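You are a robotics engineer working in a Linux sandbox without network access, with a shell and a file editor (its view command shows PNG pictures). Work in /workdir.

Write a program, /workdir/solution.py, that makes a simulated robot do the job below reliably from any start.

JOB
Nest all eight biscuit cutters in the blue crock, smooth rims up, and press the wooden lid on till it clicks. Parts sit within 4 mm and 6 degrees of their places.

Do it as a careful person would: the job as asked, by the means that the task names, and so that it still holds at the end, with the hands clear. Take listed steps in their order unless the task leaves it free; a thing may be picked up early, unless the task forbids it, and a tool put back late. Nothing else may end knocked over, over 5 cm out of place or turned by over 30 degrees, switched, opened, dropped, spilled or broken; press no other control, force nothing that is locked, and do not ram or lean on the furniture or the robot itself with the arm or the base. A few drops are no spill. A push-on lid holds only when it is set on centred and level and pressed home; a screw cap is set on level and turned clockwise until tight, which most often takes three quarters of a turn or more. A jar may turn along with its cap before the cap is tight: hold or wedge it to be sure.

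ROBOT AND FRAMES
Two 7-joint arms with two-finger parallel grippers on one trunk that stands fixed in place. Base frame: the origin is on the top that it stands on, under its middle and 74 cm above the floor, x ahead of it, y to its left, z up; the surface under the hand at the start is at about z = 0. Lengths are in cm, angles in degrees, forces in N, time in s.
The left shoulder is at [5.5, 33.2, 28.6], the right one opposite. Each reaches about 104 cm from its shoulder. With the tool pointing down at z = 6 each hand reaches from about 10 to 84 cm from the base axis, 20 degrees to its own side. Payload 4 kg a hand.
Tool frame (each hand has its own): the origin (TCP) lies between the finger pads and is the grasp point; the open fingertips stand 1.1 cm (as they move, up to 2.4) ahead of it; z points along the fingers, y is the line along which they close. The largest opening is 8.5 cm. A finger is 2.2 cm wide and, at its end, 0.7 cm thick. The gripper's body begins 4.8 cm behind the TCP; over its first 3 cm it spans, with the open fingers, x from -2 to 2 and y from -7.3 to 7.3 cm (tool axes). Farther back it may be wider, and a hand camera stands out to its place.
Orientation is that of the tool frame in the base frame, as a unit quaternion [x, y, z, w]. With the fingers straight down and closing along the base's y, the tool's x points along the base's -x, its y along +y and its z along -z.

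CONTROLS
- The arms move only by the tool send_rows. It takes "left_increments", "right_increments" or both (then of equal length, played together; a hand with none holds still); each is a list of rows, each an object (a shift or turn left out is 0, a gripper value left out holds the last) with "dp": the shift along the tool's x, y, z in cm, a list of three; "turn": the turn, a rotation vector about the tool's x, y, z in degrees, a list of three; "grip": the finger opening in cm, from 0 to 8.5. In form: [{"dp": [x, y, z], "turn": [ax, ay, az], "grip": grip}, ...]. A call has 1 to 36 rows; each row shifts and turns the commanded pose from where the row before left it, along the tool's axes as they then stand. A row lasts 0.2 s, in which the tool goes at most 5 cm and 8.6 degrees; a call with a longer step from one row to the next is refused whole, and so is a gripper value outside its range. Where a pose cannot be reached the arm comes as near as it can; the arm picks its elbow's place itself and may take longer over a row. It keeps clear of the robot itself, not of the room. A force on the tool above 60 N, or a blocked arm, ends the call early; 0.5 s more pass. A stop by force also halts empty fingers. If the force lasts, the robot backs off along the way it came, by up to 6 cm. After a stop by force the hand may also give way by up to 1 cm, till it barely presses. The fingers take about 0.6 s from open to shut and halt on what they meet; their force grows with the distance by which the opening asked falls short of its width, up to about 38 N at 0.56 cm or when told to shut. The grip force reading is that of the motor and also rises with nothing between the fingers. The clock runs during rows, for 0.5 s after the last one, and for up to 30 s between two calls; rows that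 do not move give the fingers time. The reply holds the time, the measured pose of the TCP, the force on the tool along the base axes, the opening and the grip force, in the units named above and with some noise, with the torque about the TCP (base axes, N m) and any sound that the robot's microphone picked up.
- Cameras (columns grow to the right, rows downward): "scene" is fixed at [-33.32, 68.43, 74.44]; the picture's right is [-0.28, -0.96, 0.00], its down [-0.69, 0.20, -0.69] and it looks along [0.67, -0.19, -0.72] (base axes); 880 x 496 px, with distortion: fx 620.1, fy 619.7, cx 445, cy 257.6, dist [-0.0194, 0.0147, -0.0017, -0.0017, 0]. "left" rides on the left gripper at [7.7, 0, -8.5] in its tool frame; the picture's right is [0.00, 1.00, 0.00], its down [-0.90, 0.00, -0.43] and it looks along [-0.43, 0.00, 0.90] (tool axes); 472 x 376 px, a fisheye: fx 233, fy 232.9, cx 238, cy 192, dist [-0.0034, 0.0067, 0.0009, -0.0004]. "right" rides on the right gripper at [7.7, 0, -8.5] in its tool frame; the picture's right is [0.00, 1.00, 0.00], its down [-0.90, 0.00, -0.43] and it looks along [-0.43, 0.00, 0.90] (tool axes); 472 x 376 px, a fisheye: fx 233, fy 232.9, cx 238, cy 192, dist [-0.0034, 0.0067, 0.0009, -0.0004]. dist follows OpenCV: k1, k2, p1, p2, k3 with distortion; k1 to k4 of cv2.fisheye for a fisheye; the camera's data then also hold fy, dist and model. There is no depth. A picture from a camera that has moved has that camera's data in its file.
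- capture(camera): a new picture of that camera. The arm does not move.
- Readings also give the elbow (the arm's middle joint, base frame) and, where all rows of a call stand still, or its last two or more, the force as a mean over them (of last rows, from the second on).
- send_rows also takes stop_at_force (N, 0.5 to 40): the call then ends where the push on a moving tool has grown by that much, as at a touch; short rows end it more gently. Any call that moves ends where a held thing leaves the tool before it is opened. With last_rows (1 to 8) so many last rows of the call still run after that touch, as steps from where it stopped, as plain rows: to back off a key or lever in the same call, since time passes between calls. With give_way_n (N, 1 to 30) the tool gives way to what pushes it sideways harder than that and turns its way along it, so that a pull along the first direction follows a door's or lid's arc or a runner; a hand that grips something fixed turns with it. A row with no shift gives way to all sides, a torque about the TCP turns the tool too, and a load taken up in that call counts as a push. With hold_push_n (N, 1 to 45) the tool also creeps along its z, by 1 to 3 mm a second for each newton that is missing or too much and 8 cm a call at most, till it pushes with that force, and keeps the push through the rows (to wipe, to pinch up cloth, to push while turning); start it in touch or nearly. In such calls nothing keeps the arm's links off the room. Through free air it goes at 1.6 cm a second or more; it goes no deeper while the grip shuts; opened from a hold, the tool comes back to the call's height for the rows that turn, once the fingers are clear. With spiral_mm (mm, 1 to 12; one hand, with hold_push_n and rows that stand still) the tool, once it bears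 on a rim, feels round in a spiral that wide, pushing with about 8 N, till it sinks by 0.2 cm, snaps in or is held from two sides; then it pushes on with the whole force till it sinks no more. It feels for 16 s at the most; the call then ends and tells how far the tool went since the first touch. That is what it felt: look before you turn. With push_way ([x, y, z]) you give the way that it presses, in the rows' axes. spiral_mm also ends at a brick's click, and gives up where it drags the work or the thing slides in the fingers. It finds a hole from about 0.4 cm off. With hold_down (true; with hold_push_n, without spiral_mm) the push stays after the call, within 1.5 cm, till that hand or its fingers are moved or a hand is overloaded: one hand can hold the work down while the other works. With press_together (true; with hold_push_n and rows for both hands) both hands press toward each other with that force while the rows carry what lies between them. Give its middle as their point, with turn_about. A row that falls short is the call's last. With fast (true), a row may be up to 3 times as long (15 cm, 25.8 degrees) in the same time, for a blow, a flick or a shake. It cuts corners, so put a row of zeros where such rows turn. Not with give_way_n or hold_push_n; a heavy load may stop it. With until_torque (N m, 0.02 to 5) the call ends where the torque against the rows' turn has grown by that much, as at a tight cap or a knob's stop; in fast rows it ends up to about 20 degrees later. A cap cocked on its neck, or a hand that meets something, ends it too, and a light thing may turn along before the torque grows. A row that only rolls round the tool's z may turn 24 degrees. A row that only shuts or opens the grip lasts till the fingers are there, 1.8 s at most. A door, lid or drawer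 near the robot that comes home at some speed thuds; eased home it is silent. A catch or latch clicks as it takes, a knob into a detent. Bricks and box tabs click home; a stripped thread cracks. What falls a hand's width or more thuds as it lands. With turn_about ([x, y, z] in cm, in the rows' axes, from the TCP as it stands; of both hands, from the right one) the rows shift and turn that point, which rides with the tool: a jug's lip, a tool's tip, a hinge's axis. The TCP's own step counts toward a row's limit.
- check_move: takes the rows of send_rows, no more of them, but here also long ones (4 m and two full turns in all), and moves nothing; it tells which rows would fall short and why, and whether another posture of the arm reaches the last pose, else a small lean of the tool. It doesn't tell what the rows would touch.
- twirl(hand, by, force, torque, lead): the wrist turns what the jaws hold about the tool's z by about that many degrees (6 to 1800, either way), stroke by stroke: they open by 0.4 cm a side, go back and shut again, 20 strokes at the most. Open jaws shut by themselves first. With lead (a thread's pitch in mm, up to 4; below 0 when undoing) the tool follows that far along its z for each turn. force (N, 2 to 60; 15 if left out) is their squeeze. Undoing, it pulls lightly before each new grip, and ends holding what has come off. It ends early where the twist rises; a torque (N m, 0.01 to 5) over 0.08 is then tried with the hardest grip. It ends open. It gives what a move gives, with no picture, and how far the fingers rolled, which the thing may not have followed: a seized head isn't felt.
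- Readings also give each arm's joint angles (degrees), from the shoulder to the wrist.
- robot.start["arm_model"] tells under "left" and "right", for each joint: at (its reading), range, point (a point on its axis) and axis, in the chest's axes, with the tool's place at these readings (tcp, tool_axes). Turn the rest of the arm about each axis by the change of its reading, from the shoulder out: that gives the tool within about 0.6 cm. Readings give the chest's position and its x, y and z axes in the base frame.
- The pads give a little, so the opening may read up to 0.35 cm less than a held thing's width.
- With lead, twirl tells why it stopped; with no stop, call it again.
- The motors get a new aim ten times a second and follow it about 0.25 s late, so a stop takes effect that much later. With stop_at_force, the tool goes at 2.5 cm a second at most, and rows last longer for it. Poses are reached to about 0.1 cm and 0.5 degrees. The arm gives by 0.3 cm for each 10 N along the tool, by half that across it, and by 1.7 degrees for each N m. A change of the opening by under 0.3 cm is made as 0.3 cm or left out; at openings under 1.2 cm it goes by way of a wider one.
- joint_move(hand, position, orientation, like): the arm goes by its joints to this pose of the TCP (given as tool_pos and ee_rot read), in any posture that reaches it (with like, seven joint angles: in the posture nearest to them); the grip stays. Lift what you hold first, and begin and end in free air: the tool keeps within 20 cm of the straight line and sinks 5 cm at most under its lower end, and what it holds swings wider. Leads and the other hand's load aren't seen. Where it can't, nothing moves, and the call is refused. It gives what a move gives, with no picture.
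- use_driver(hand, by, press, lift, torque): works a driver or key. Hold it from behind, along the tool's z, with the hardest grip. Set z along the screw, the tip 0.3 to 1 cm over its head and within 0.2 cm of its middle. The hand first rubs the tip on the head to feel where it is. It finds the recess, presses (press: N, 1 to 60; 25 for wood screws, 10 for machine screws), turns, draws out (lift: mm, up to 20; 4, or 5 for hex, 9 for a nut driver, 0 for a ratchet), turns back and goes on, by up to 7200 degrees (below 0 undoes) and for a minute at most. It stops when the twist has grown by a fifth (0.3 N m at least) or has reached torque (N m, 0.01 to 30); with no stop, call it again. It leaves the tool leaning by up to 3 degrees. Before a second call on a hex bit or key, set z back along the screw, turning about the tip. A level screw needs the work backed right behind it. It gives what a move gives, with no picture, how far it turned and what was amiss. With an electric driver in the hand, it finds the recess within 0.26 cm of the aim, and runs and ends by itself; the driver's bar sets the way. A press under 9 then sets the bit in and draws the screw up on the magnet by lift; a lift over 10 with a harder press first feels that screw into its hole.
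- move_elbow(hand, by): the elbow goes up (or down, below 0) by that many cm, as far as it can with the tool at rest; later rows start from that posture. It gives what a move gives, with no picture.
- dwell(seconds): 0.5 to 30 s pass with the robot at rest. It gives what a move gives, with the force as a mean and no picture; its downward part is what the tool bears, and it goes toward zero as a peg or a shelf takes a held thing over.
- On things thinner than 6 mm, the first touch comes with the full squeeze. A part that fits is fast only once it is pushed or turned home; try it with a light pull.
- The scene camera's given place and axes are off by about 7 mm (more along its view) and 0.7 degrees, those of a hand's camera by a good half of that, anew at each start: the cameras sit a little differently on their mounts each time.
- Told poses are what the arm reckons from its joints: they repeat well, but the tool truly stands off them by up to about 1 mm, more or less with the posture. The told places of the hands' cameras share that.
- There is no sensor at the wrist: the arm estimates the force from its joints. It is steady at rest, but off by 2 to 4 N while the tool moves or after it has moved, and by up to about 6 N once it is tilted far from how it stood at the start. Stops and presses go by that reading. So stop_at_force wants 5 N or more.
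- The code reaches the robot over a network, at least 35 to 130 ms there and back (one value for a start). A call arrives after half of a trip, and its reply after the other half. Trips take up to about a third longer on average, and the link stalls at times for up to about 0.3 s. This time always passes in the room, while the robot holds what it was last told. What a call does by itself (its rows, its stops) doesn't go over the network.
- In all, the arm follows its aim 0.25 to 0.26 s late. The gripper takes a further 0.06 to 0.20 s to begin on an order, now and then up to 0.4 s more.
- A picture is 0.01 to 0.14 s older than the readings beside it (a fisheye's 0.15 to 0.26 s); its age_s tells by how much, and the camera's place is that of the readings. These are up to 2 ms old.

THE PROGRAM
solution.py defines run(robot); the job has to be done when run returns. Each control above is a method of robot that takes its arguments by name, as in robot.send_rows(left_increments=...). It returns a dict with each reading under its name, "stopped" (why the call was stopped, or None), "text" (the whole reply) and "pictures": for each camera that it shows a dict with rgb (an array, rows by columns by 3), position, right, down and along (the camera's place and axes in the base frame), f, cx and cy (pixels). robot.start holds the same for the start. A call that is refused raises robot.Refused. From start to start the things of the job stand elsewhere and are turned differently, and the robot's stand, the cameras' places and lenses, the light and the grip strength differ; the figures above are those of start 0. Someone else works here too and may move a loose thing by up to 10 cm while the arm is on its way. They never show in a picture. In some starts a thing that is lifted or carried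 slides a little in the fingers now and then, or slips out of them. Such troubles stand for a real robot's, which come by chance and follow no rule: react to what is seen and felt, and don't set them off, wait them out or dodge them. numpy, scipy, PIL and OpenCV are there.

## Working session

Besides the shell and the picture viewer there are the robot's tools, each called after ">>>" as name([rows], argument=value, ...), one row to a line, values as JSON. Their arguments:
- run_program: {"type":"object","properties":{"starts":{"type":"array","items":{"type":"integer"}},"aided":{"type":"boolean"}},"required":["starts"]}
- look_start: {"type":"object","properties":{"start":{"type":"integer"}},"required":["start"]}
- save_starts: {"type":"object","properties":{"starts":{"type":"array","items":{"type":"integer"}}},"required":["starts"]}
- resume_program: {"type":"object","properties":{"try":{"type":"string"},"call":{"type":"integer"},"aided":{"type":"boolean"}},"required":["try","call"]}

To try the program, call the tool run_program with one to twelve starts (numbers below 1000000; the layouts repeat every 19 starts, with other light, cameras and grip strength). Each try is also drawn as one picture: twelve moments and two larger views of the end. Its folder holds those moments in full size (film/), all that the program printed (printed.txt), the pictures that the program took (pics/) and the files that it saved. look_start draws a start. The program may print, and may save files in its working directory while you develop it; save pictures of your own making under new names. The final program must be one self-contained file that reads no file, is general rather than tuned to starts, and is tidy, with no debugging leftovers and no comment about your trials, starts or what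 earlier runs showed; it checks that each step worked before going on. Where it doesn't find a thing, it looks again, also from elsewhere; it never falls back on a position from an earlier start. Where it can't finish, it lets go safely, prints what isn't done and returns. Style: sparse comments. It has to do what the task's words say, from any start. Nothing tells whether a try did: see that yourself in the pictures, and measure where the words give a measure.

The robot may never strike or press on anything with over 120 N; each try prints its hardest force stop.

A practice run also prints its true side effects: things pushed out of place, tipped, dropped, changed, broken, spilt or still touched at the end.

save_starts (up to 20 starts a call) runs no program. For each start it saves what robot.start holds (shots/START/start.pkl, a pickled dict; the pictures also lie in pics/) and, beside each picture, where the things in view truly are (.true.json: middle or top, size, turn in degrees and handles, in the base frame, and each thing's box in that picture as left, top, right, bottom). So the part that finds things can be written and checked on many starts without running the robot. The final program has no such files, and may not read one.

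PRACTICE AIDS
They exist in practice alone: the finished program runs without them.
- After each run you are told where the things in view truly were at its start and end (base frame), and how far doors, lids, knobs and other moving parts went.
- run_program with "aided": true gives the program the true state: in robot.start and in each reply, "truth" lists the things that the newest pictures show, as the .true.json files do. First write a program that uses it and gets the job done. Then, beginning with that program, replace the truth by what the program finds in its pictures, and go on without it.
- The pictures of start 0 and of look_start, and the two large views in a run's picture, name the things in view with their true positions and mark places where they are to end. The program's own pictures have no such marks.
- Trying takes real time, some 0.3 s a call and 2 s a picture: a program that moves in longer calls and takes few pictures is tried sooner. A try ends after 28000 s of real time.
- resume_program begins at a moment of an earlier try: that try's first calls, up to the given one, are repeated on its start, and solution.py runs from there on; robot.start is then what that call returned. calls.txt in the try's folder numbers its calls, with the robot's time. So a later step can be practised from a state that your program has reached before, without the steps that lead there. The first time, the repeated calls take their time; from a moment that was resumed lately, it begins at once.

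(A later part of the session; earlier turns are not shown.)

```bash
cd /workdir && cat src/e_job.py
```

```text
# ---------------------------------------------------------------- the job

YAWS, PITCHES = lattice(np.arange(0, 360, 7.5), np.arange(-50, 51, 10.0)).reshape(-1, 2).T
LEVEL_YAWS = np.unique(YAWS)
PARKED = {'left': [40, 33, 66, 180, 33], 'right': [30, -25, 38, 200, 0]}
SURVEY = [((-6, 7), 17, 120), ((7, 3), 22, 0), ((-2, -8), 17, -120), ((4, 8), 15, -50), ((0, 0), 24, 60)]
# points in the tool frame
CAMERA, IN_VIEW, IN_FULL_VIEW = np.array([(7.7, 0, -8.5), (7, 0, 5.5), (2, 0, 10)])
SEATED_LID = 3.6
STEEPEST_PITCH = 55
GIRTH = {**{name: 2 * r for name, r in CUTTERS.items()}, 'lid': 2 * KNOB_RADIUS}


@dataclass
class Hold:
    """A thing in the fingers."""
    name: str
    anchor: np.ndarray  # in the tool frame
    pitch: float  # of the tool when the thing is upright
    direct: bool = False  # whether it can go straight into the crock
    seen: np.ndarray = None  # the anchor as the hand's camera sees it

    @property
    def axis(self):
        return tool_axes(np.array([0, 0, 0, 0, self.pitch]))[2]

    @property
    def foot(self):
        return self.anchor - ANCHOR_HEIGHT[self.name] * self.axis

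    def balls(self):
        corners = [self.anchor + r * ring(self.axis, 12) + z * self.axis for r, z in PROFILES[self.name][:2]]
        return np.vstack([hand_balls(GIRTH[self.name]), np.pad(np.vstack(corners), ((0, 0), (0, 1)))])


def open_hand(name, spare):
    return hand_balls(min(GIRTH[name] + spare, MAX_OPENING))


def planned_anchor(name, pitch):
    """Where the anchor lies in the tool frame when the fingertips take the top of the thing."""
    sin, cos = np.sin(np.radians(pitch)), np.cos(np.radians(pitch))
    depth = (1.4 if name in CUTTERS else 1.9) - 0.9 * abs(sin)
    below_top = HEIGHT[name] - ANCHOR_HEIGHT[name]
    return np.stack([-below_top * sin, 0 * sin, fingertip(GIRTH[name]) - depth / cos + below_top * cos], -1)


def viewpoint(side, point, poses):
    """Poses beside these from which the camera sees the point past the fingers."""
    looks = pose_at(side, point, IN_VIEW, poses[..., 3], poses[..., 4])
    looks[..., 2] = np.maximum(looks[..., 2], poses[..., 2] + 3.5)
    return looks


def approach(side, point, poses):
    """The stages of the way down to these poses."""
    return [viewpoint(side, point, poses), raised(poses, 3.5), raised(poses, 1.5), poses]


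def nest_poses(side, name, centre, anchor, yaw, pitch):
    """Poses that hold the lid on the crock, or a cutter as deep in it as the fingertips allow."""
    poses = pose_at(side, np.array([*centre[:2], SEATED_LID + ANCHOR_HEIGHT['lid']]), anchor, yaw, pitch)
    if name in CUTTERS:
        lean = np.radians(poses[..., 4])
        poses[..., 2] = CROCK_HEIGHT + 0.25 + fingertip(GIRTH[name]) * np.cos(lean) + 1.1 * abs(np.sin(lean))
    return poses


def righting_grasp(side, name, fit, room):
    """The best grasp of a thing that lies anyhow: its cost, its pose and the pitch that stands the thing up."""
    yaws = YAWS + np.degrees(np.arctan2(fit.axis[1], fit.axis[0]))
    axis = fit.axis @ tool_axes(np.stack([0 * yaws] * 3 + [yaws, PITCHES], -1))
    upright = np.degrees(np.arctan2(axis[:, 0], -axis[:, 2]))
    points = middle_of(name, fit.anchor, fit.axis) - np.outer(0.6 * np.clip(1.5 * axis[:, 2], -1, 1), fit.axis)
    past_axis = np.interp(abs(axis[:, 2]), [0.3, 0.55], [0.9, 0.3])
    poses = pose_at(side, points, np.outer(fingertip(GIRTH[name]) - past_axis, UP), yaws, PITCHES)
    to_side = np.where(abs(abs(upright) - 90) < STEEPEST_PITCH, 300 + abs(abs(upright) - 90), np.inf)
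    cost = np.where(abs(upright) < STEEPEST_PITCH, abs(upright), np.inf if name == 'lid' else to_side)
    cost += np.where(abs(axis[:, 1]) < 0.1, 200 * abs(axis[:, 1]) + abs(PITCHES), np.inf)
    able = np.isfinite(cost)
    if able.any():
        stages = [raised(poses[able], dz) for dz in (headroom(name, fit), 1.5, 0)]
        cost[able] += room.strain(side, stages, open_hand(name, 1.6), [name])
    best = cost.argmin()
    return cost[best], poses[best], upright[best]


def headroom(name, fit):
    """How far the hand has to rise from a grasp of the thing to be clear of it."""
    return envelope(name, fit)[3] - middle_of(name, fit.anchor, fit.axis)[2] + 3


class Job:
    def __init__(self, robot):
        self.robot = robot
        self.arms = {side: Arm(robot, side) for side in SIGN}
        self.arm, self.hold = None, None
        self.nested, self.closed = [], False
        self.dropped, self.shunned = set(), []
        self.rim_offset = np.zeros(3)
        self.scene_camera = np.array(robot.start['pictures']['scene']['position'])
        self.scene = Scene(robot.start['pictures'])
        for side in SIGN:
            self.scene.study(side, robot.start['pictures'][side], RADIUS)

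    @property
    def due(self):
        return next((name for name in CUTTERS if name not in self.nested), 'lid')

    # ------------------------------------------------------------ getting about

    def room(self, alone=False):
        camera = [(self.scene_camera, self.scene_camera, 5.0)]
        limbs = {side: camera + ([] if alone else arm.limbs()) for side, arm in self.arms.items()}
        return self.scene.room(limbs, self.shunned)

    def balls(self, arm):
        return self.hold.balls() if self.hold and arm is self.arm else hand_balls(arm.width)

    def check(self, stopped=None):
        if self.hold and abs(self.arm.width - GIRTH[self.hold.name]) > 0.6:
            name, self.hold = self.hold.name, None
            self.dropped.add(name)
            self.scene.lose(name, self.arm.position)
            raise Trouble(f'{name} slipped out of the fingers')
        if stopped:
            raise Trouble(stopped)

    def travel(self, goal, arm=None):
        """Goes to the goal, passing high enough for things that have been moved unseen."""
        arm, room = arm or self.arm, self.room()
        room.floor = CROCK_HEIGHT - 0.9
        try:
            for pose in room.route(arm.side, arm.joints, arm.pose, goal, self.balls(arm)):
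                self.check(arm.swing(pose))
        except (Trouble, self.robot.Refused):
            self.shunned.append(posture(arm.side, goal))
            raise

    def feel_down(self, goal, speed=0.4, force=6):
        """Lowers the hand gently to the pose. Returns whether it met something on the way."""
        stopped = self.arm.move(goal, speed=speed, stop_at_force=force)
        self.check(None if stopped and 'force' in stopped else stopped)
        return bool(stopped)

    def use(self, side):
        """Gives the table to this arm, with the other one out of its way."""
        if self.arm is self.arms[side]:
            return
        other = self.arms[OTHER[side]]
        other.grip(3.0)
        self.travel(unwound(other.side, PARKED[other.side]), other)
        self.arm = self.arms[side]
        if side not in self.scene.calibrated:
            self.survey()

    # ------------------------------------------------------------ looking

    def look(self):
        """Takes a picture, and notes what stands on the table."""
        left_out = {*self.nested, *self.dropped, self.hold and self.hold.name}
        view = self.scene.study(self.arm.side, self.arm.picture(), [name for name in RADIUS if name not in left_out])
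        self.check()
        return view

    def look_over(self, point, height, roll=None, within=40):
        """Takes a picture with the camera as nearly over the point as the arm can bring it, if it can."""
        arm = self.arm
        rolls = np.arange(-135, 136, 45) if roll is None else [roll]
        dx, dy, dz, rolls = lattice(np.arange(-30, 31, 5), np.arange(-30, 31, 5), [0, 6], rolls).reshape(-1, 4).T
        poses = np.stack([point[0] + dx, point[1] + dy, height + dz, 0 * dx, 0 * dx], 1)
        poses[:, 3] = posture(arm.side, poses)[:, 6] - rolls
        off = apart(poses[:, :3] + 5 * tool_axes(poses)[..., 0], point)
        cost = np.where(off < within, 4 * off + 4 * dz + 0.05 * abs(rolls - arm.joints[6]), np.inf)
        cost += self.room().strain(arm.side, [poses], self.balls(arm))
        if not np.isfinite(cost.min()):
            return None
        self.travel(poses[cost.argmin()])
        return self.look()

    def survey(self):
        """Looks the table over from several sides, which also shows how the camera sits on the hand."""
        side = self.arm.side
        self.arm.grip(MAX_OPENING)
        middle = np.mean([self.scene.place(name)[:2] for name in self.scene.latest] or [self.scene.walls - 30], 0)
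        turn = 1 if self.arm.joints[6] > 0 else -1
        for count, (shift, height, roll) in enumerate(SURVEY):
            self.look_over(middle + shift, height, roll * turn)
            if count >= 2 and self.scene.calibrate(side):
                return

    def search(self, name):
        """Looks for a thing where it was last, then all over the table, if need be with the other arm."""
        def known():
            return self.scene.knows(name) or name in self.nested

        hints = [point for point in (self.scene.last_known(name), self.scene.place('crock')) if point is not None]
        first = self.arm.side if self.arm else 'left' if self.scene.walls[1] > 60 else 'right'
        for side in [first] if self.hold else [first, OTHER[first]]:
            self.use(side)
            if not self.hold:
                self.arm.grip(MAX_OPENING)
            far, left = self.scene.walls
            spots = lattice(np.linspace(15, far - 16, 3), np.linspace(left - 54, left - 12, 3)).reshape(-1, 2)
            examined = []
            for spot in hints + list(spots[np.argsort(apart(spots, self.arm.position))]):
                view = None if known() else self.look_over(spot, 20, within=18)
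                if not view or name == 'crock':
                    continue
                in_crock = [] if self.nested_rim(view, name) is None else [self.scene.place('crock')]
                for patch in in_crock + view.patches(name, self.scene.walls):
                    if not known() and all(apart(patch, other) > 4 for other in examined):
                        examined.append(patch)
                        self.examine(name, patch)
            if known():
                return
        raise Missing(f'{name} is not to be seen')

    def look_round(self, point):
        """Pictures of the point from three sides."""
        arm, views = self.arm, []
        room = self.room()
        room.cylinders['unknown'] = (*point[:2], 7.0, 8.0)
        poses = pose_at(arm.side, point, IN_FULL_VIEW, YAWS, PITCHES)
        poses = np.vstack([poses, raised(poses, 3)])
        eyes = unit(poses[:, :3] + tool_axes(poses) @ CAMERA - point)
        strain = room.strain(arm.side, [poses], self.balls(arm))
        strain += 100 * abs(eyes[:, 2] - 0.87) + 2 * poses[:, 2] + 0.5 * abs(poses[:, 4])
        for _ in range(3):
            cost = strain + self.turning(poses)
            if np.isfinite(cost.min()):
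                self.travel(poses[cost.argmin()])
                views.append(self.look())
                strain = strain + 300 * np.maximum(eyes @ eyes[cost.argmin()] - 0.75, 0)
        return views

    def examine(self, name, patch):
        """Makes out how the thing lies, if this patch of colour is the thing."""
        views = self.look_round(patch)
        if len(views) < 2 or self.scene.knows(name) or self.confirm_nested(name, views):
            return
        fit = locate(name, views, patch)
        if fit is None:
            return
        self.scene.lose(name, fit.anchor)
        if fit.axis[2] == 1:
            self.dropped.discard(name)
            if name in self.look().found:
                return
        self.dropped.add(name)
        self.scene.fallen[name] = fit

    def nested_rim(self, view, name):
        """How far off the crock's middle the view shows the cutter's smooth rim down in it; None if it does not."""
        level, centre = CROCK_FLOOR + ANCHOR_HEIGHT[name], self.scene.place('crock')
        if name not in CUTTERS or 'crock' not in view.found or np.linalg.norm(centre - view.position) > 28:
            return None
        fit = view.fit(name, np.array([*centre[:2], level]), spread=0.6, nested=True)
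        if fit.score < 0.35 or fit.cover < 0.6 or not -0.8 < fit.anchor[2] - level < 0.6:
            return None
        return (view.at_height(fit.anchor, level) - centre) * [1, 1, 0]

    def confirm_nested(self, name, views):
        """Counts the cutter as nested if most of the views show its rim at one place."""
        offsets = [offset for offset in (self.nested_rim(view, name) for view in views) if offset is not None]
        if len(offsets) > len(views) / 2 and np.ptp(offsets, 0).max() < 0.25:
            self.nested.append(name)
            self.rim_offset = np.mean(offsets, 0)
        return name in self.nested

    def follow_slide(self, view):
        """Corrects the hold if the view shows that the thing has slid in the fingers. Returns whether it has."""
        arm, hold = self.arm, self.hold
        before = view.position + view.axes @ hold.seen
        fit = view.fit(hold.name, before, arm.axes @ hold.axis, 1.2)
        if fit.score < 0.2:
            raise Trouble(f'{hold.name} sits askew in the fingers')
        shift, ray = (fit.anchor - before) @ arm.axes * [1, 0, 1], unit(before - view.position) @ arm.axes
        # Depth shows poorly in a small rim, and worse in one that faces away from the camera.
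        depth_doubt = (0.1 + 0.45 / RADIUS[hold.name]) * (2 if hold.pitch < -5 else 1)
        if abs(shift @ ray) < depth_doubt and np.linalg.norm(np.cross(shift, ray)) < 0.13:
            return False
        hold.anchor, hold.seen = hold.anchor + shift, (fit.anchor - view.position) @ view.axes
        if depth_doubt > 0.5 or np.linalg.norm(hold.anchor - planned_anchor(hold.name, hold.pitch)) > 0.6:
            raise Trouble(f'{hold.name} has slid too far in the fingers')
        return True

    # ------------------------------------------------------------ planning

    def turning(self, poses):
        return 0.05 * abs(poses[:, 3] - self.arm.pose[3])

    def grasps(self, side, name, place, room):
        poses = pose_at(side, place, planned_anchor(name, PITCHES), YAWS, PITCHES)
        return poses, room.strain(side, approach(side, place, poses), open_hand(name, 1.3), [name])

    def nestings(self, side, name, anchor, yaws, pitches, room):
        crock = self.scene.last_known('crock')
        poses = nest_poses(side, name, crock, anchor, yaws, pitches)
        return poses, room.strain(side, approach(side, crock, poses), open_hand(name, 0.8), [name, 'crock'])

    def onward_cost(self, side, name, room):
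        """For each stance of a grasp, the cost of taking the thing straight into the crock."""
        poses, strain = self.nestings(side, name, planned_anchor(name, PITCHES), YAWS, PITCHES, room)
        strain = strain + 1000 * (abs(PITCHES + 5) > 36) + abs(PITCHES) * (0.3 if name in CUTTERS else 2)
        turning = 0.05 * abs(poses[:, None, 3] - poses[:, 3])
        return np.where(PITCHES[:, None] == PITCHES, strain + turning, np.inf).min(1)

    def change_cost(self, side):
        if self.arm is self.arms[side] or not self.arm and side == 'right':
            return 0
        return 40 if side in self.scene.calibrated else 70

    def choose_arm(self, name, options):
        """Takes the cheapest of the arms' options. Returns it, or None if the arms first had to change over."""
        side = min(options, key=lambda side: options[side][0] + self.change_cost(side))
        if not np.isfinite(options[side][0]):
            self.scene.lose(name, self.scene.last_known(name))
            raise Trouble(f'neither hand can get at {name}')
        if self.arm is self.arms[side]:
            return options[side]
        self.use(side)
        return None

    def standing_grasp(self, side, name, room):
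        """The best grasp of a standing thing: its cost, its pose and whether it leads straight into the crock."""
        poses, cost = self.grasps(side, name, self.scene.place(name), room)
        onward = self.onward_cost(side, name, room)
        cost = cost + abs(PITCHES) + np.minimum(onward, 200)
        if self.arm is self.arms[side]:
            cost += self.turning(poses)
        best = cost.argmin()
        return cost[best], poses[best], onward[best] < 200

    def free_spots(self, room):
        """Places on the table with room for the held thing, the handiest first."""
        spots = lattice(np.arange(15, room.far_wall - 10, 3), np.arange(-15, room.left_wall - 8, 3), [0]).reshape(-1, 3)
        gaps = np.min([apart(spots, np.array(c)) - c[2] for c in room.cylinders.values()], 0) - RADIUS[self.hold.name]
        spots = spots[(gaps > 2.5) & (room.clutter_distance(spots) > 7)]
        return spots[np.argsort(apart(spots, self.scene.last_known('crock')) + 0.3 * apart(spots, self.arm.position))]

    def resting_pose(self):
        """Where to stand the held thing, or else lay it on its side, so that the next grasp gets it further."""
        arm, hold, name = self.arm, self.hold, self.hold.name
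        room, free_room, options = self.room(), self.room(alone=True), []
        onward = {side: self.onward_cost(side, name, free_room) for side in SIGN}
        upright = abs(hold.pitch) < STEEPEST_PITCH

        def next_cost(side, pose):
            fit = Fit(pose[:3] + tool_axes(pose) @ hold.anchor, tool_axes(pose) @ hold.axis, 1, 1)
            if upright:
                return (self.grasps(side, name, fit.anchor, free_room)[1] + abs(PITCHES) + onward[side]).min()
            return righting_grasp(side, name, fit, free_room)[0]

        pitch = hold.pitch if upright else hold.pitch - 90 * np.sign(hold.pitch)
        height, good_enough, most_options = (HEIGHT[name] / 2, 40, 25) if upright else (RADIUS[name], 250, 150)
        for spot in self.free_spots(room):
            poses = pose_at(arm.side, spot + height * UP, middle_of(name, hold.anchor, hold.axis), LEVEL_YAWS, pitch)
            cost = room.strain(arm.side, [poses, raised(poses, 5.5)], open_hand(name, 0.8)) + self.turning(poses)
            able = np.flatnonzero(np.isfinite(cost))
            if len(able):
                for i in [cost.argmin()] if upright else able[::3]:
                    again = min(next_cost(side, poses[i]) + self.change_cost(side) for side in SIGN)
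                    options.append((cost[i] + min(again, 1000) + 2 * len(options) * upright, poses[i]))
                if min(option[0] for option in options) < good_enough or len(options) > most_options:
                    break
        if not options:
            raise Trouble(f'no free spot for {name}')
        return min(options, key=lambda option: option[0])[1]

    # ------------------------------------------------------------ handling

    def pick(self, name):
        """Takes up a standing thing, unless a look from near by shows that the plan no longer holds."""
        room = self.room(alone=True)
        choice = self.choose_arm(name, {side: self.standing_grasp(side, name, room) for side in SIGN})
        if choice is None:
            return
        arm, before, (_, grasp, direct) = self.arm, self.scene.place(name), choice
        arm.grip(GIRTH[name] + 1.3)
        self.travel(viewpoint(arm.side, before, grasp))
        if name not in self.look().found:
            self.scene.lose(name, before)
            return
        place = self.scene.place(name)
        grasp = pose_at(arm.side, place, planned_anchor(name, grasp[4]), *grasp[3:])
        if apart(place, before) > 1.0:
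            return
        if not self.room().admits(arm.side, approach(arm.side, place, grasp), hand_balls(arm.width), [name]):
            self.shunned.append(posture(arm.side, grasp))
            return
        self.scene.touched.add(name)
        self.check(arm.move(raised(grasp, 3.5)))
        if not self.look().has(name, place):
            raise Trouble(f'{name} is no longer under the hand')
        self.scene.lose(name, place)
        self.close_in(name, raised(grasp, HEIGHT[name] - 1.0), grasp)
        self.hold = Hold(name, (place - arm.position) @ arm.axes * [1, 0, 1], grasp[4], direct)
        view = self.look()
        if not view.has(name, place, within=0.45):
            self.hold = None
            raise Trouble(f'{name} is not held as it should be')
        self.hold.seen = (view.fit(name, place).anchor - view.position) @ view.axes
        self.lift()

    def pick_fallen(self, name):
        """Takes up a thing that does not stand on the table, to set it down better."""
        room, fit = self.room(alone=True), self.scene.fallen[name]
        choice = self.choose_arm(name, {side: righting_grasp(side, name, fit, room) for side in SIGN})
        if choice is None:
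            return
        arm, (_, grasp, upright) = self.arm, choice
        arm.grip(GIRTH[name] + 1.6)
        self.travel(raised(grasp, headroom(name, fit)))
        self.scene.lose(name, fit.anchor)
        self.close_in(name, raised(grasp, headroom(name, fit) - 0.7), grasp)
        self.hold = Hold(name, (fit.anchor - arm.position) @ arm.axes * [1, 0, 1], upright)
        self.lift()

    def close_in(self, name, above, grasp):
        """Lowers the open fingers round the thing, making good what the arm is off on the way, and shuts them."""
        arm = self.arm
        if self.feel_down(above, 0.5, 8) or self.feel_down(shifted(grasp, arm.aim - arm.position), 0.5, 8):
            raise Trouble(f'the fingers met something on the way to {name}')
        arm.grip(0)
        if abs(arm.width - GIRTH[name]) > 0.35:
            raise Trouble(f'the fingers missed {name}')

    def lift(self):
        self.check(self.arm.move(raised(self.arm.pose, 3.0), speed=1.5) or self.arm.move(raised(self.arm.pose, 2.5)))

    def line_up(self):
        """Brings the held thing just over the crock. Returns the pose to lower it to and the pose to look from."""
        arm, hold, before = self.arm, self.hold, self.scene.place('crock')
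        poses, strain = self.nestings(arm.side, hold.name, hold.anchor, LEVEL_YAWS, hold.pitch, self.room())
        cost = strain + self.turning(poses)
        if not np.isfinite(cost.min()):
            raise Trouble(f'no way into the crock with {hold.name}')
        yaw, lookout = poses[cost.argmin(), 3], viewpoint(arm.side, before, poses[cost.argmin()])
        self.travel(lookout)
        view = self.look()
        if 'crock' not in view.found:
            self.scene.lose('crock', before)
        if 'crock' not in view.found or apart(self.scene.place('crock'), before) > 1.0:
            return None
        self.follow_slide(view)
        centre = self.hole(view)

        def foot_at(height):
            return pose_at(arm.side, np.array([*centre[:2], height]), hold.foot, yaw, hold.pitch)

        self.scene.touched.add('crock')
        self.check(arm.move(foot_at(6.5)))
        view = self.look()
        if hold.name in CUTTERS and view.vacated('crock', self.scene.place('crock')):
            return None
        self.follow_slide(view)
        self.check(arm.move(foot_at(5.05)))
        miss = centre - arm.position - arm.axes @ hold.foot
        self.check(arm.move(shifted(foot_at(4.7), miss), speed=0.5))
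        return shifted(nest_poses(arm.side, hold.name, centre, hold.anchor, yaw, hold.pitch), miss), lookout

    def hole(self, view):
        """Where the held thing goes in: by the innermost rim, with a slight pull toward the crock's middle."""
        centre = self.scene.place('crock')
        if self.hold.name == 'lid' or not self.nested:
            return centre
        offset = self.nested_rim(view, self.nested[-1])
        offset = self.rim_offset if offset is None else offset
        return centre + offset * max(0.5, 1 - 0.04 / (np.linalg.norm(offset) + 1e-6))

    def let_go(self, rise=3.5):
        """Opens the fingers a little and draws them straight up. Returns why that was stopped, or None."""
        name, self.hold = self.hold.name, None
        self.scene.lose(name, self.arm.position)
        self.arm.grip(GIRTH[name] + 0.8)
        return self.arm.move(raised(self.arm.pose, 1.5), raised(self.arm.pose, rise), speed=1.0)

    def nest(self, goal, lookout):
        name = self.hold.name
        if self.feel_down(goal) and self.arm.position[2] > goal[2] + 0.3:
            raise Trouble(f'{name} met a rim')
        self.dropped.add(name)
        self.check(self.let_go() or self.arm.move(lookout))
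        if not self.confirm_nested(name, [self.look()]):
            raise Trouble(f'{name} is not seen in its place')

    def close(self, goal):
        arm = self.arm
        arm.sounds = ''
        if not self.feel_down(raised(goal, -1.0), 0.3) or arm.position[2] > goal[2] + 0.55:
            raise Trouble('the lid does not sit in the crock')
        anchor = self.hold.anchor
        if self.follow_slide(self.look()) and abs(self.hold.anchor[0] - anchor[0]) > 0.2:
            raise Trouble('the lid has slid off the middle')
        for force in (20, 30, 40):
            if not arm.clicked():
                arm.send([{}] * 5, hold_push_n=force, push_way=(-UP @ arm.axes).tolist())
                arm.resync()
        if not arm.clicked():
            raise Trouble('the lid did not click')
        self.closed = True
        self.let_go(rise=5.5)

    def set_down(self):
        """Puts the held thing on a free spot of the table, unless a look shows that the spot is taken."""
        arm, goal = self.arm, self.resting_pose()
        self.travel(raised(goal, 5.5))
        self.look()
        if not self.room().admits(arm.side, [goal], open_hand(self.hold.name, 0.8)):
            return
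        self.feel_down(raised(goal, -0.9))
        if arm.position[2] > goal[2] + 1.8:
            self.shunned.append(posture(arm.side, goal))
            raise Trouble(f'{self.hold.name} met something over the table')
        self.check(self.let_go())

    def back_off(self):
        """Lifts the hand clear after a trouble. What it holds is then to be taken afresh."""
        arm = self.arm
        if self.hold:
            self.hold.direct = False
        if arm and arm.position[2] < 10:
            if not self.hold:
                arm.grip(arm.width + 0.8)
            arm.move(raised(arm.pose, 11 - arm.position[2]), speed=1.0)

    # ------------------------------------------------------------ the whole

    def step(self):
        name = self.due
        if not self.scene.knows('crock'):
            self.search('crock')
        elif self.hold and self.hold.direct:
            lined_up = self.line_up()
            if lined_up and name in CUTTERS:
                self.nest(*lined_up)
            elif lined_up:
                self.close(lined_up[0])
        elif self.hold:
            self.set_down()
        elif not self.scene.knows(name):
            self.search(name)
        elif name in self.scene.fallen:
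            self.pick_fallen(name)
        else:
            self.pick(name)

    def work(self):
        steps = troubles = progress = 0
        while not self.closed and steps < 60 and troubles < 12:
            steps += 1
            try:
                self.step()
            except (Trouble, self.robot.Refused) as trouble:
                print('Trying again:', trouble)
                troubles += 4 if isinstance(trouble, Missing) else 1
                with suppress(self.robot.Refused):
                    self.back_off()
            if len(self.nested) > progress:
                steps, troubles, progress = 0, 0, len(self.nested)
                self.shunned.clear()
        if self.closed:
            self.finish()
        else:
            self.give_up()

    def finish(self):
        """Draws the hand back, and checks that the lid has stayed on."""
        seated = Fit(np.array([*self.scene.place('crock')[:2], SEATED_LID + ANCHOR_HEIGHT['lid']]), UP, 1, 1)
        self.scene.fallen['lid'], view = seated, None
        with suppress(Trouble, self.robot.Refused):
            view = self.look_over(seated.anchor, 16)
        if view and view.has('lid', seated.anchor, within=0.4):
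            print('All eight cutters are nested and the lid has clicked home.')
        else:
            print('The lid has clicked, but the last picture does not show it seated.')

    def give_up(self):
        with suppress(Trouble, self.robot.Refused):
            if self.hold:
                self.set_down()
        with suppress(Trouble, self.robot.Refused):
            if self.hold:
                self.feel_down(raised(self.arm.pose, 1.5 - self.arm.pose[2]))
                self.let_go()
        missing = ', '.join(name for name in CUTTERS if name not in self.nested)
        print('Not done: the lid is not on' + (f', and these cutters are not nested: {missing}.' if missing else '.'))


def run(robot):
    Job(robot).work()
```

View /workdir/v/ends.png

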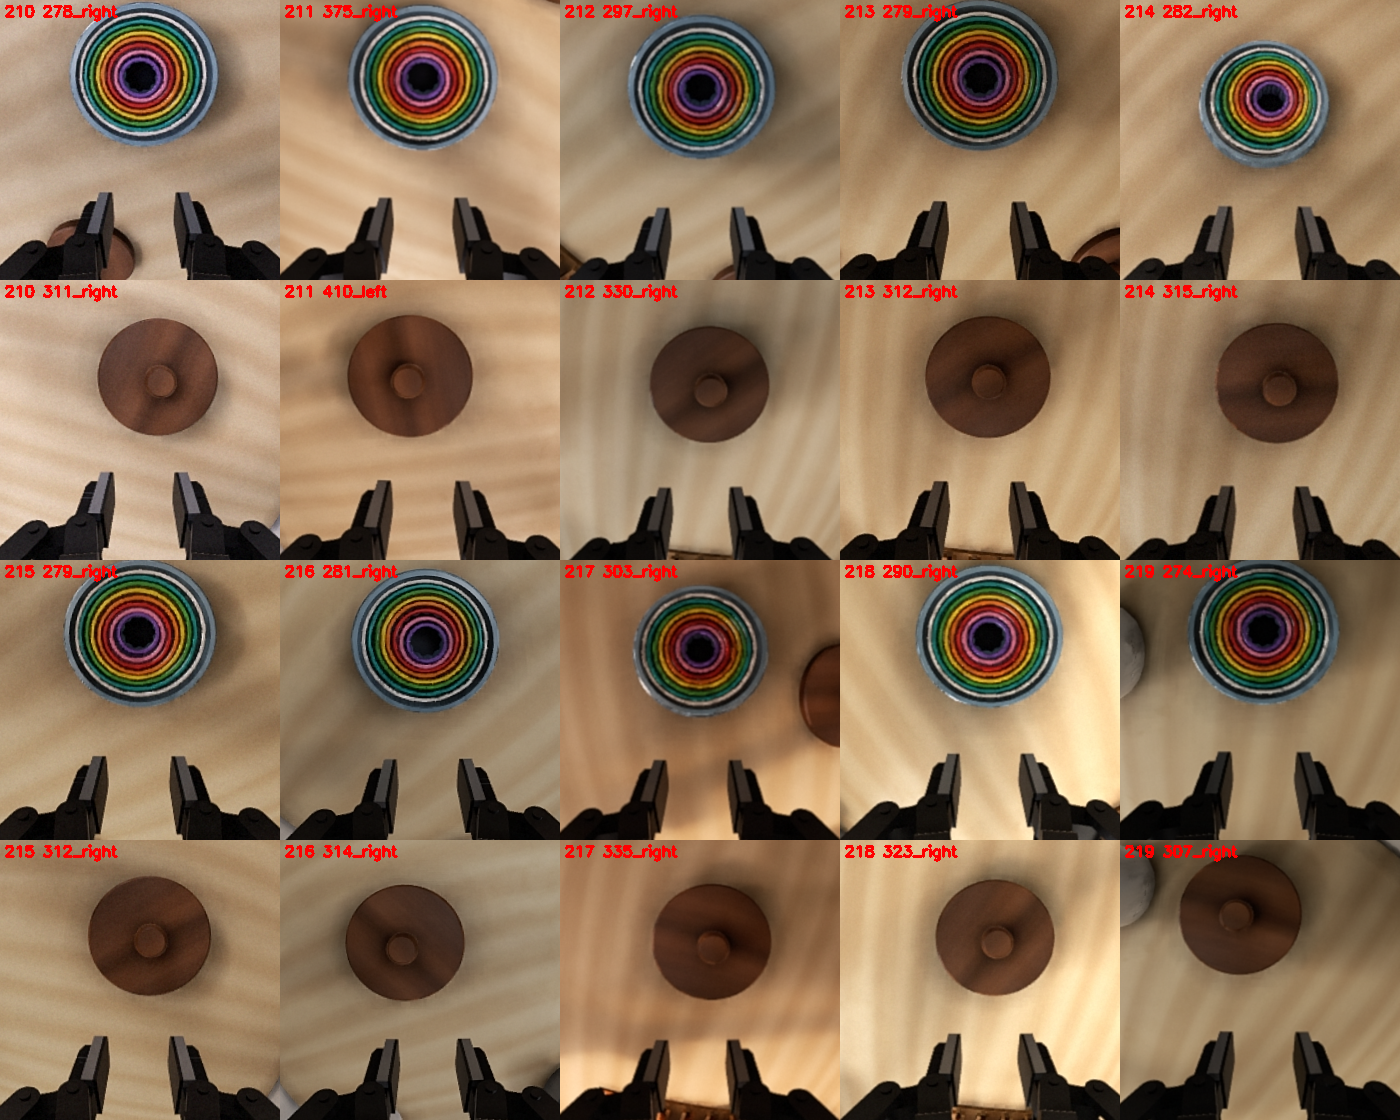

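```bash
cd /workdir && cat dev_log.py && cat src/a_head.py && cat src/d_arm.py && cat ev.py && ls runs | tail -30
```

```text
import pickle,time,sys,traceback,builtins
np.set_printoptions(precision=2,suppress=True,linewidth=220)
def _key(n): return 'crock' if 'crock' in n else 'lid' if 'wooden lid' in n else n.split()[0] if 'cutter' in n else n
def L(*a):
    builtins.print(*a,file=REC.f,flush=True)
def print(*a):
    L('>>>',*a); builtins.print(len(REC.log)-1,*a)
class Rec:
    def __init__(s,robot):
        s.f=open('dev.txt','w'); s.r=robot; s.start=robot.start; s.Refused=robot.Refused; s.log=[('start',{},robot.start)]; s.truth={}; s.upd(robot.start); s.t=time.process_time(); s.last=None
    def upd(s,res):
        s.fresh=set()
        for t in res.get('truth',[]):
            k=_key(t['name']); o=s.truth.get(k); s.truth[k]=t; s.fresh.add(k)
    def __getattr__(s,name):
        f=getattr(s.r,name)
        def g(**kw):
            fr=sys._getframe(1); st=[]
            while fr and fr.f_code.co_name not in('work','run'):
                st.append(fr.f_code.co_name); fr=fr.f_back
            tag='/'.join(x for x in st[::-1] if x not in('step','send','picture','g','wrapped'))
            cpu=time.process_time()-s.t
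            try: res=f(**kw)
            except s.Refused as e:
                print('REFUSED',name,tag,e); raise
            s.upd(res); s.t=time.process_time()
            a=JOB.arms[kw.get('hand') or kw.get('camera') or ('left' if 'left_increments' in kw else 'right' if 'right_increments' in kw else JOB.arm.side)]
            H=JOB.hold
            s.log.append((name+':'+tag,kw,{**res,'mount':JOB.scene.mounts[a.side].copy(),'gain':JOB.scene.gains[a.side],'hold':H and dict(vars(H)),'nested':list(JOB.nested)}))
            if name not in('capture','dwell'):
                h=a.side; p=np.array(res[h+'_tool_pos']); R=Rotation.from_quat(res[h+'_ee_rot']).as_matrix(); ex=''
                if H and H.name in s.fresh:
                    t=s.truth[H.name]; ex=f"| {H.name} {(np.array(t['centre'])-p)@R-middle_of(H.name,H.anchor,H.axis)} t{t['tilt']}"
                L(f'{len(s.log)-1:3d} {res["clock"]:6.1f} {h[0]} {tag:28s}',p,'ph %.0f'%np.degrees(np.arctan2(R[2,0],-R[2,2])),np.array(res[h+'_joint angles']).round().astype(int),'w',res[h+'_width'],'F',res[h+'_wrist_force'],ex,res.get('heard',''),(res['stopped'] or '')[:110],'cpu %.1f'%cpu if cpu>2 else '')
            return res
        return g
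    def save(s): pickle.dump(s.log,open('log.pkl','wb'))
def tr(n):
    t=REC.truth.get(n)
    return None if t is None else np.array(t['centre'])
_study=Scene.study
def wrapped(self,side,picture,names,*a,**k):
    view=_study(self,side,picture,names,*a,**k); found=view.found
    L('      see',len(REC.log)-1,self.mounts[side],self.walls,' '.join(f'{n}{(self.place(n)-tr(n))[:2] if tr(n) is not None else self.place(n)[:2].round(1)}' for n in found))
    return view
Scene.study=wrapped
_fs=Job.follow_slide
def _follow(self,view):
    a,h=self.arm,self.hold; before=h.anchor.copy(); t=tr(h.name)
    f=view.fit(h.name,view.position+view.axes@h.seen,a.axes@h.axis,1.2); raw=(f.anchor-view.position-view.axes@h.seen)@a.axes
    try: return _fs(self,view)
    finally: L('      HELD',h.name,'raw',raw,'s%.2f'%f.score,'SLID' if (h.anchor!=before).any() else '','left',None if t is None else (t+[0,0,ANCHOR_HEIGHT[h.name]-HEIGHT[h.name]/2]-a.position)@a.axes-h.anchor,REC.truth.get(h.name,{}).get('tilt'))
Job.follow_slide=_follow
_in=Job.nested_rim
def _in_nest(self,view,name):
    f=_in(self,view,name); c=self.scene.place('crock')
    if c is None or name=='lid' or 'crock' not in view.found: return f
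    g=view.fit(name,np.array([*c[:2],4.12]),spread=0.6,nested=True)
    L('      NEST',name,f is not None,(view.at_height(g.anchor,4.12)-c)[:2],'z %.2f s %.2f c %.2f'%(g.anchor[2],g.score,g.cover),'true',None if tr(name) is None else tr(name)-tr('crock'))
    return f
Job.nested_rim=_in_nest
_loc=locate
def locate(name,views,patch):
    f=_loc(name,views,patch); t=REC.truth.get(name)
    L('      LOCATE',name,patch,f and (middle_of(name,f.anchor,f.axis),f.axis,round(f.cover,2)),'true',t and (t['centre'],t['tilt']))
    return f
def run(robot):
    global REC,JOB
    REC=Rec(robot)
    try:
        JOB=Job(REC); JOB.work()
    finally: REC.save()
"""Nest eight biscuit cutters in a crock and press its lid on. Lengths are in cm, angles in degrees."""
import itertools
from contextlib import suppress
from dataclasses import dataclass

import cv2
import numpy as np
from scipy import ndimage
from scipy.optimize import least_squares
from scipy.sparse.csgraph import dijkstra
from scipy.spatial.transform import Rotation

CUTTERS = {'white': 4.12, 'teal': 3.72, 'green': 3.32, 'yellow': 2.92,
           'orange': 2.52, 'red': 2.12, 'pink': 1.72, 'purple': 1.32}
RADIUS = {**CUTTERS, 'crock': 5.2, 'lid': 5.25}
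CUTTER_HEIGHT, CROCK_HEIGHT, CROCK_FLOOR, LID_HEIGHT = 3.2, 4.4, 1.0, 3.6
HEIGHT = {**dict.fromkeys(CUTTERS, CUTTER_HEIGHT), 'crock': CROCK_HEIGHT, 'lid': LID_HEIGHT}
KNOB_RADIUS = 1.23
UP = np.array([0.0, 0.0, 1.0])


class Trouble(Exception):
    """A step did not work; the job looks again and retries."""


class Missing(Trouble):
    """A search of the whole table did not find a thing."""


def unit(v):
    return v / (np.linalg.norm(v, axis=-1, keepdims=True) + 1e-12)


def dot(a, b):
    return (a * b).sum(-1)


def ramp(x, low, high):
    return np.clip((x - low) / (high - low), 0, 1)


def lattice(*axes):
    return np.stack(np.meshgrid(*axes, indexing='ij'), -1)


def ring(axis, count):
    """Unit vectors all round each axis."""
    first = unit(np.cross(axis, [0.6, 0.7, 0.39]))[..., None, :]
    angles = np.linspace(0, 2 * np.pi, count, endpoint=False)[:, None]
    return np.cos(angles) * first + np.sin(angles) * np.cross(axis[..., None, :], first)


def apart(a, b):
    """Distance in plan."""
    return np.linalg.norm(a[..., :2] - b[..., :2], axis=-1)



# ---------------------------------------------------------------- moving one arm

class Arm:
    def __init__(self, robot, side):
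        self.robot, self.side = robot, side
        self.senses = np.array([SIGN[side], 1] * 3 + [SIGN[side]])
        self.sounds = ''
        self.read(robot.start)
        self.resync()

    def read(self, reply):
        """Takes in the readings. Returns why the call was stopped, or None."""
        self.position = np.array(reply[f'{self.side}_tool_pos'])
        self.axes = Rotation.from_quat(reply[f'{self.side}_ee_rot']).as_matrix()
        self.width = reply[f'{self.side}_width']
        self.joints = reply[f'{self.side}_joint angles'] * self.senses
        self.sounds += str(reply.get('heard', ''))
        return reply['stopped']

    def resync(self):
        """Takes the measured pose for the commanded one."""
        self.aim, self.aim_axes = self.position, self.axes
        yaw = np.degrees(np.arctan2(-self.axes[0, 1], self.axes[1, 1]))
        pitch = np.degrees(np.arctan2(self.axes[2, 0], -self.axes[2, 2]))
        self.pose = unwound(self.side, [*self.position, yaw, pitch], self.joints[6])

    def clicked(self):
        return 'snap' in self.sounds or 'click' in self.sounds

    def limbs(self):
        axes, tcp, wrist, elbow = forward(self.side, self.joints)
        return [(shoulder(self.side), elbow, 6.5), (elbow, wrist, 6.5), (wrist, tcp - 7 * axes[:, 2], 10.0)]

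    def swing(self, pose):
        """Goes to the pose by the joints; in short legs if the way is far from straight, so the arm keeps to it."""
        start, goal = self.joints, posture(self.side, pose)
        axes, way = forward(self.side, np.linspace(start, goal, 15))[:2]
        plain = (abs(axes[:, 2, 1]).max() < 0.25 and segment_distance(way, way[0], way[-1]).max() < 14
                 and way[:, 2].min() > way[[0, -1], 2].min() - 2.5)
        legs = 1 if plain else int(abs(goal - start).max() / 40) + 1
        for leg in range(1, legs + 1):
            joints, before = start + (goal - start) * leg / legs, (self.axes, self.position, self.joints)
            axes, position = forward(self.side, joints)[:2] if leg < legs else (tool_axes(pose), pose[:3])
            stopped = self.joint_move(axes, position, joints)
            if stopped:
                self.joint_move(*before)
                return stopped
        self.pose, self.aim, self.aim_axes = pose, position, axes
        return self.settle(None)

    def joint_move(self, axes, position, joints):
        stopped = self.read(self.robot.joint_move(
            hand=self.side, position=position.tolist(), orientation=Rotation.from_matrix(axes).as_quat().tolist(),
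            like=(joints * self.senses).tolist()))
        self.resync()
        return stopped

    def move(self, *waypoints, speed=2.0, **options):
        """Goes straight through the waypoints, easing at each. Returns why it was stopped, or None."""
        poses, last = [], self.pose
        for goal in waypoints:
            change = goal - last
            count = int(np.ceil(max(np.linalg.norm(change[:3]) / speed, np.hypot(*change[3:]) / 6, 0.1))) + 2
            steps = np.minimum(np.minimum(np.arange(count) + 1, count - np.arange(count)), 3)
            poses += list(last + np.outer(steps.cumsum() / steps.sum(), change))
            last = goal
        for first in range(0, len(poses), 36):
            rows = []
            for pose in poses[first:first + 36]:
                axes = tool_axes(pose)
                turn = Rotation.from_matrix(self.aim_axes.T @ axes).as_rotvec(degrees=True)
                rows.append({'dp': ((pose[:3] - self.aim) @ self.aim_axes).tolist(), 'turn': turn.tolist()})
                self.pose, self.aim, self.aim_axes = pose, pose[:3], axes
            stopped = self.settle(self.send(rows, **options))
            if stopped:
                return stopped
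        return None

    def settle(self, stopped):
        if not stopped and np.linalg.norm(self.position - self.aim) > 0.7:
            stopped = f'the {self.side} arm fell short'
        if stopped:
            self.resync()
        return stopped

    def send(self, rows, **options):
        return self.read(self.robot.send_rows(**{f'{self.side}_increments': rows}, **options))

    def grip(self, width):
        self.send([{'grip': float(min(width, MAX_OPENING))}])

    def picture(self):
        self.read(self.robot.dwell(seconds=0.5))
        return self.robot.capture(camera=self.side)['pictures'][self.side]
import pickle,sys,glob,numpy as np
from scipy.spatial.transform import Rotation
np.set_printoptions(precision=2,suppress=True,linewidth=200)
def key(n): return 'crock' if 'crock' in n else 'lid' if 'wooden lid' in n else n.split()[0] if 'cutter' in n else None
for run in sorted(glob.glob(f'runs/{sys.argv[1]}*')):
    log=pickle.load(open(run+'/log.pkl','rb')); T={}; rel=None; held=None; print('==',run,len(log)); tcp=None
    for i,(n,k,r) in enumerate(log):
        side=k.get('hand') or k.get('camera') or ('left' if 'left_increments' in k else 'right' if 'right_increments' in k else None)
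        H=r.get('hold'); h=H['name'] if H else None
        if h!=held: rel=None
        if side and side+'_tool_pos' in r: tcp=np.array(r[side+'_tool_pos']); R=Rotation.from_quat(r[side+'_ee_rot']).as_matrix()
        for t in r.get('truth',[]):
            m=key(t['name'])
            if not m: continue
            c=np.array(t['centre'])
            if m==h and tcp is not None and not n.startswith(('capture','dwell')):
                q=(c-tcp)@R
                if rel is not None and (np.linalg.norm(q-rel[0])>0.22 or abs(t['tilt']-rel[1])>1): print('  slide',i,n,m,q-rel[0],'tilt',t['tilt'],'w',r[side+'_width'])
                rel=q,t['tilt']
            elif m!=h and m in T and T[m][2]!='held' and np.linalg.norm(c-T[m][0])>0.5: print('  moved',T[m][1],i,n,m,T[m][0],c,'tilt',t['tilt'],'tcp',tcp)
            T[m]=c,i,'held' if m==h or (m in T and T[m][2]=='held' and not n.startswith('capture')) else ''
        held=h
019_start113
019_start114
019_start115
019_start116
019_start117
019_start118
020_start13
020_start7
021_start200
021_start201
021_start202
021_start203
021_start204
021_start205
021_start206
021_start207
021_start208
021_start209
022_start205
022_start206
023_start210
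023_start211
023_start212
023_start213
023_start214
023_start215
023_start216
023_start217
023_start218
023_start219
```

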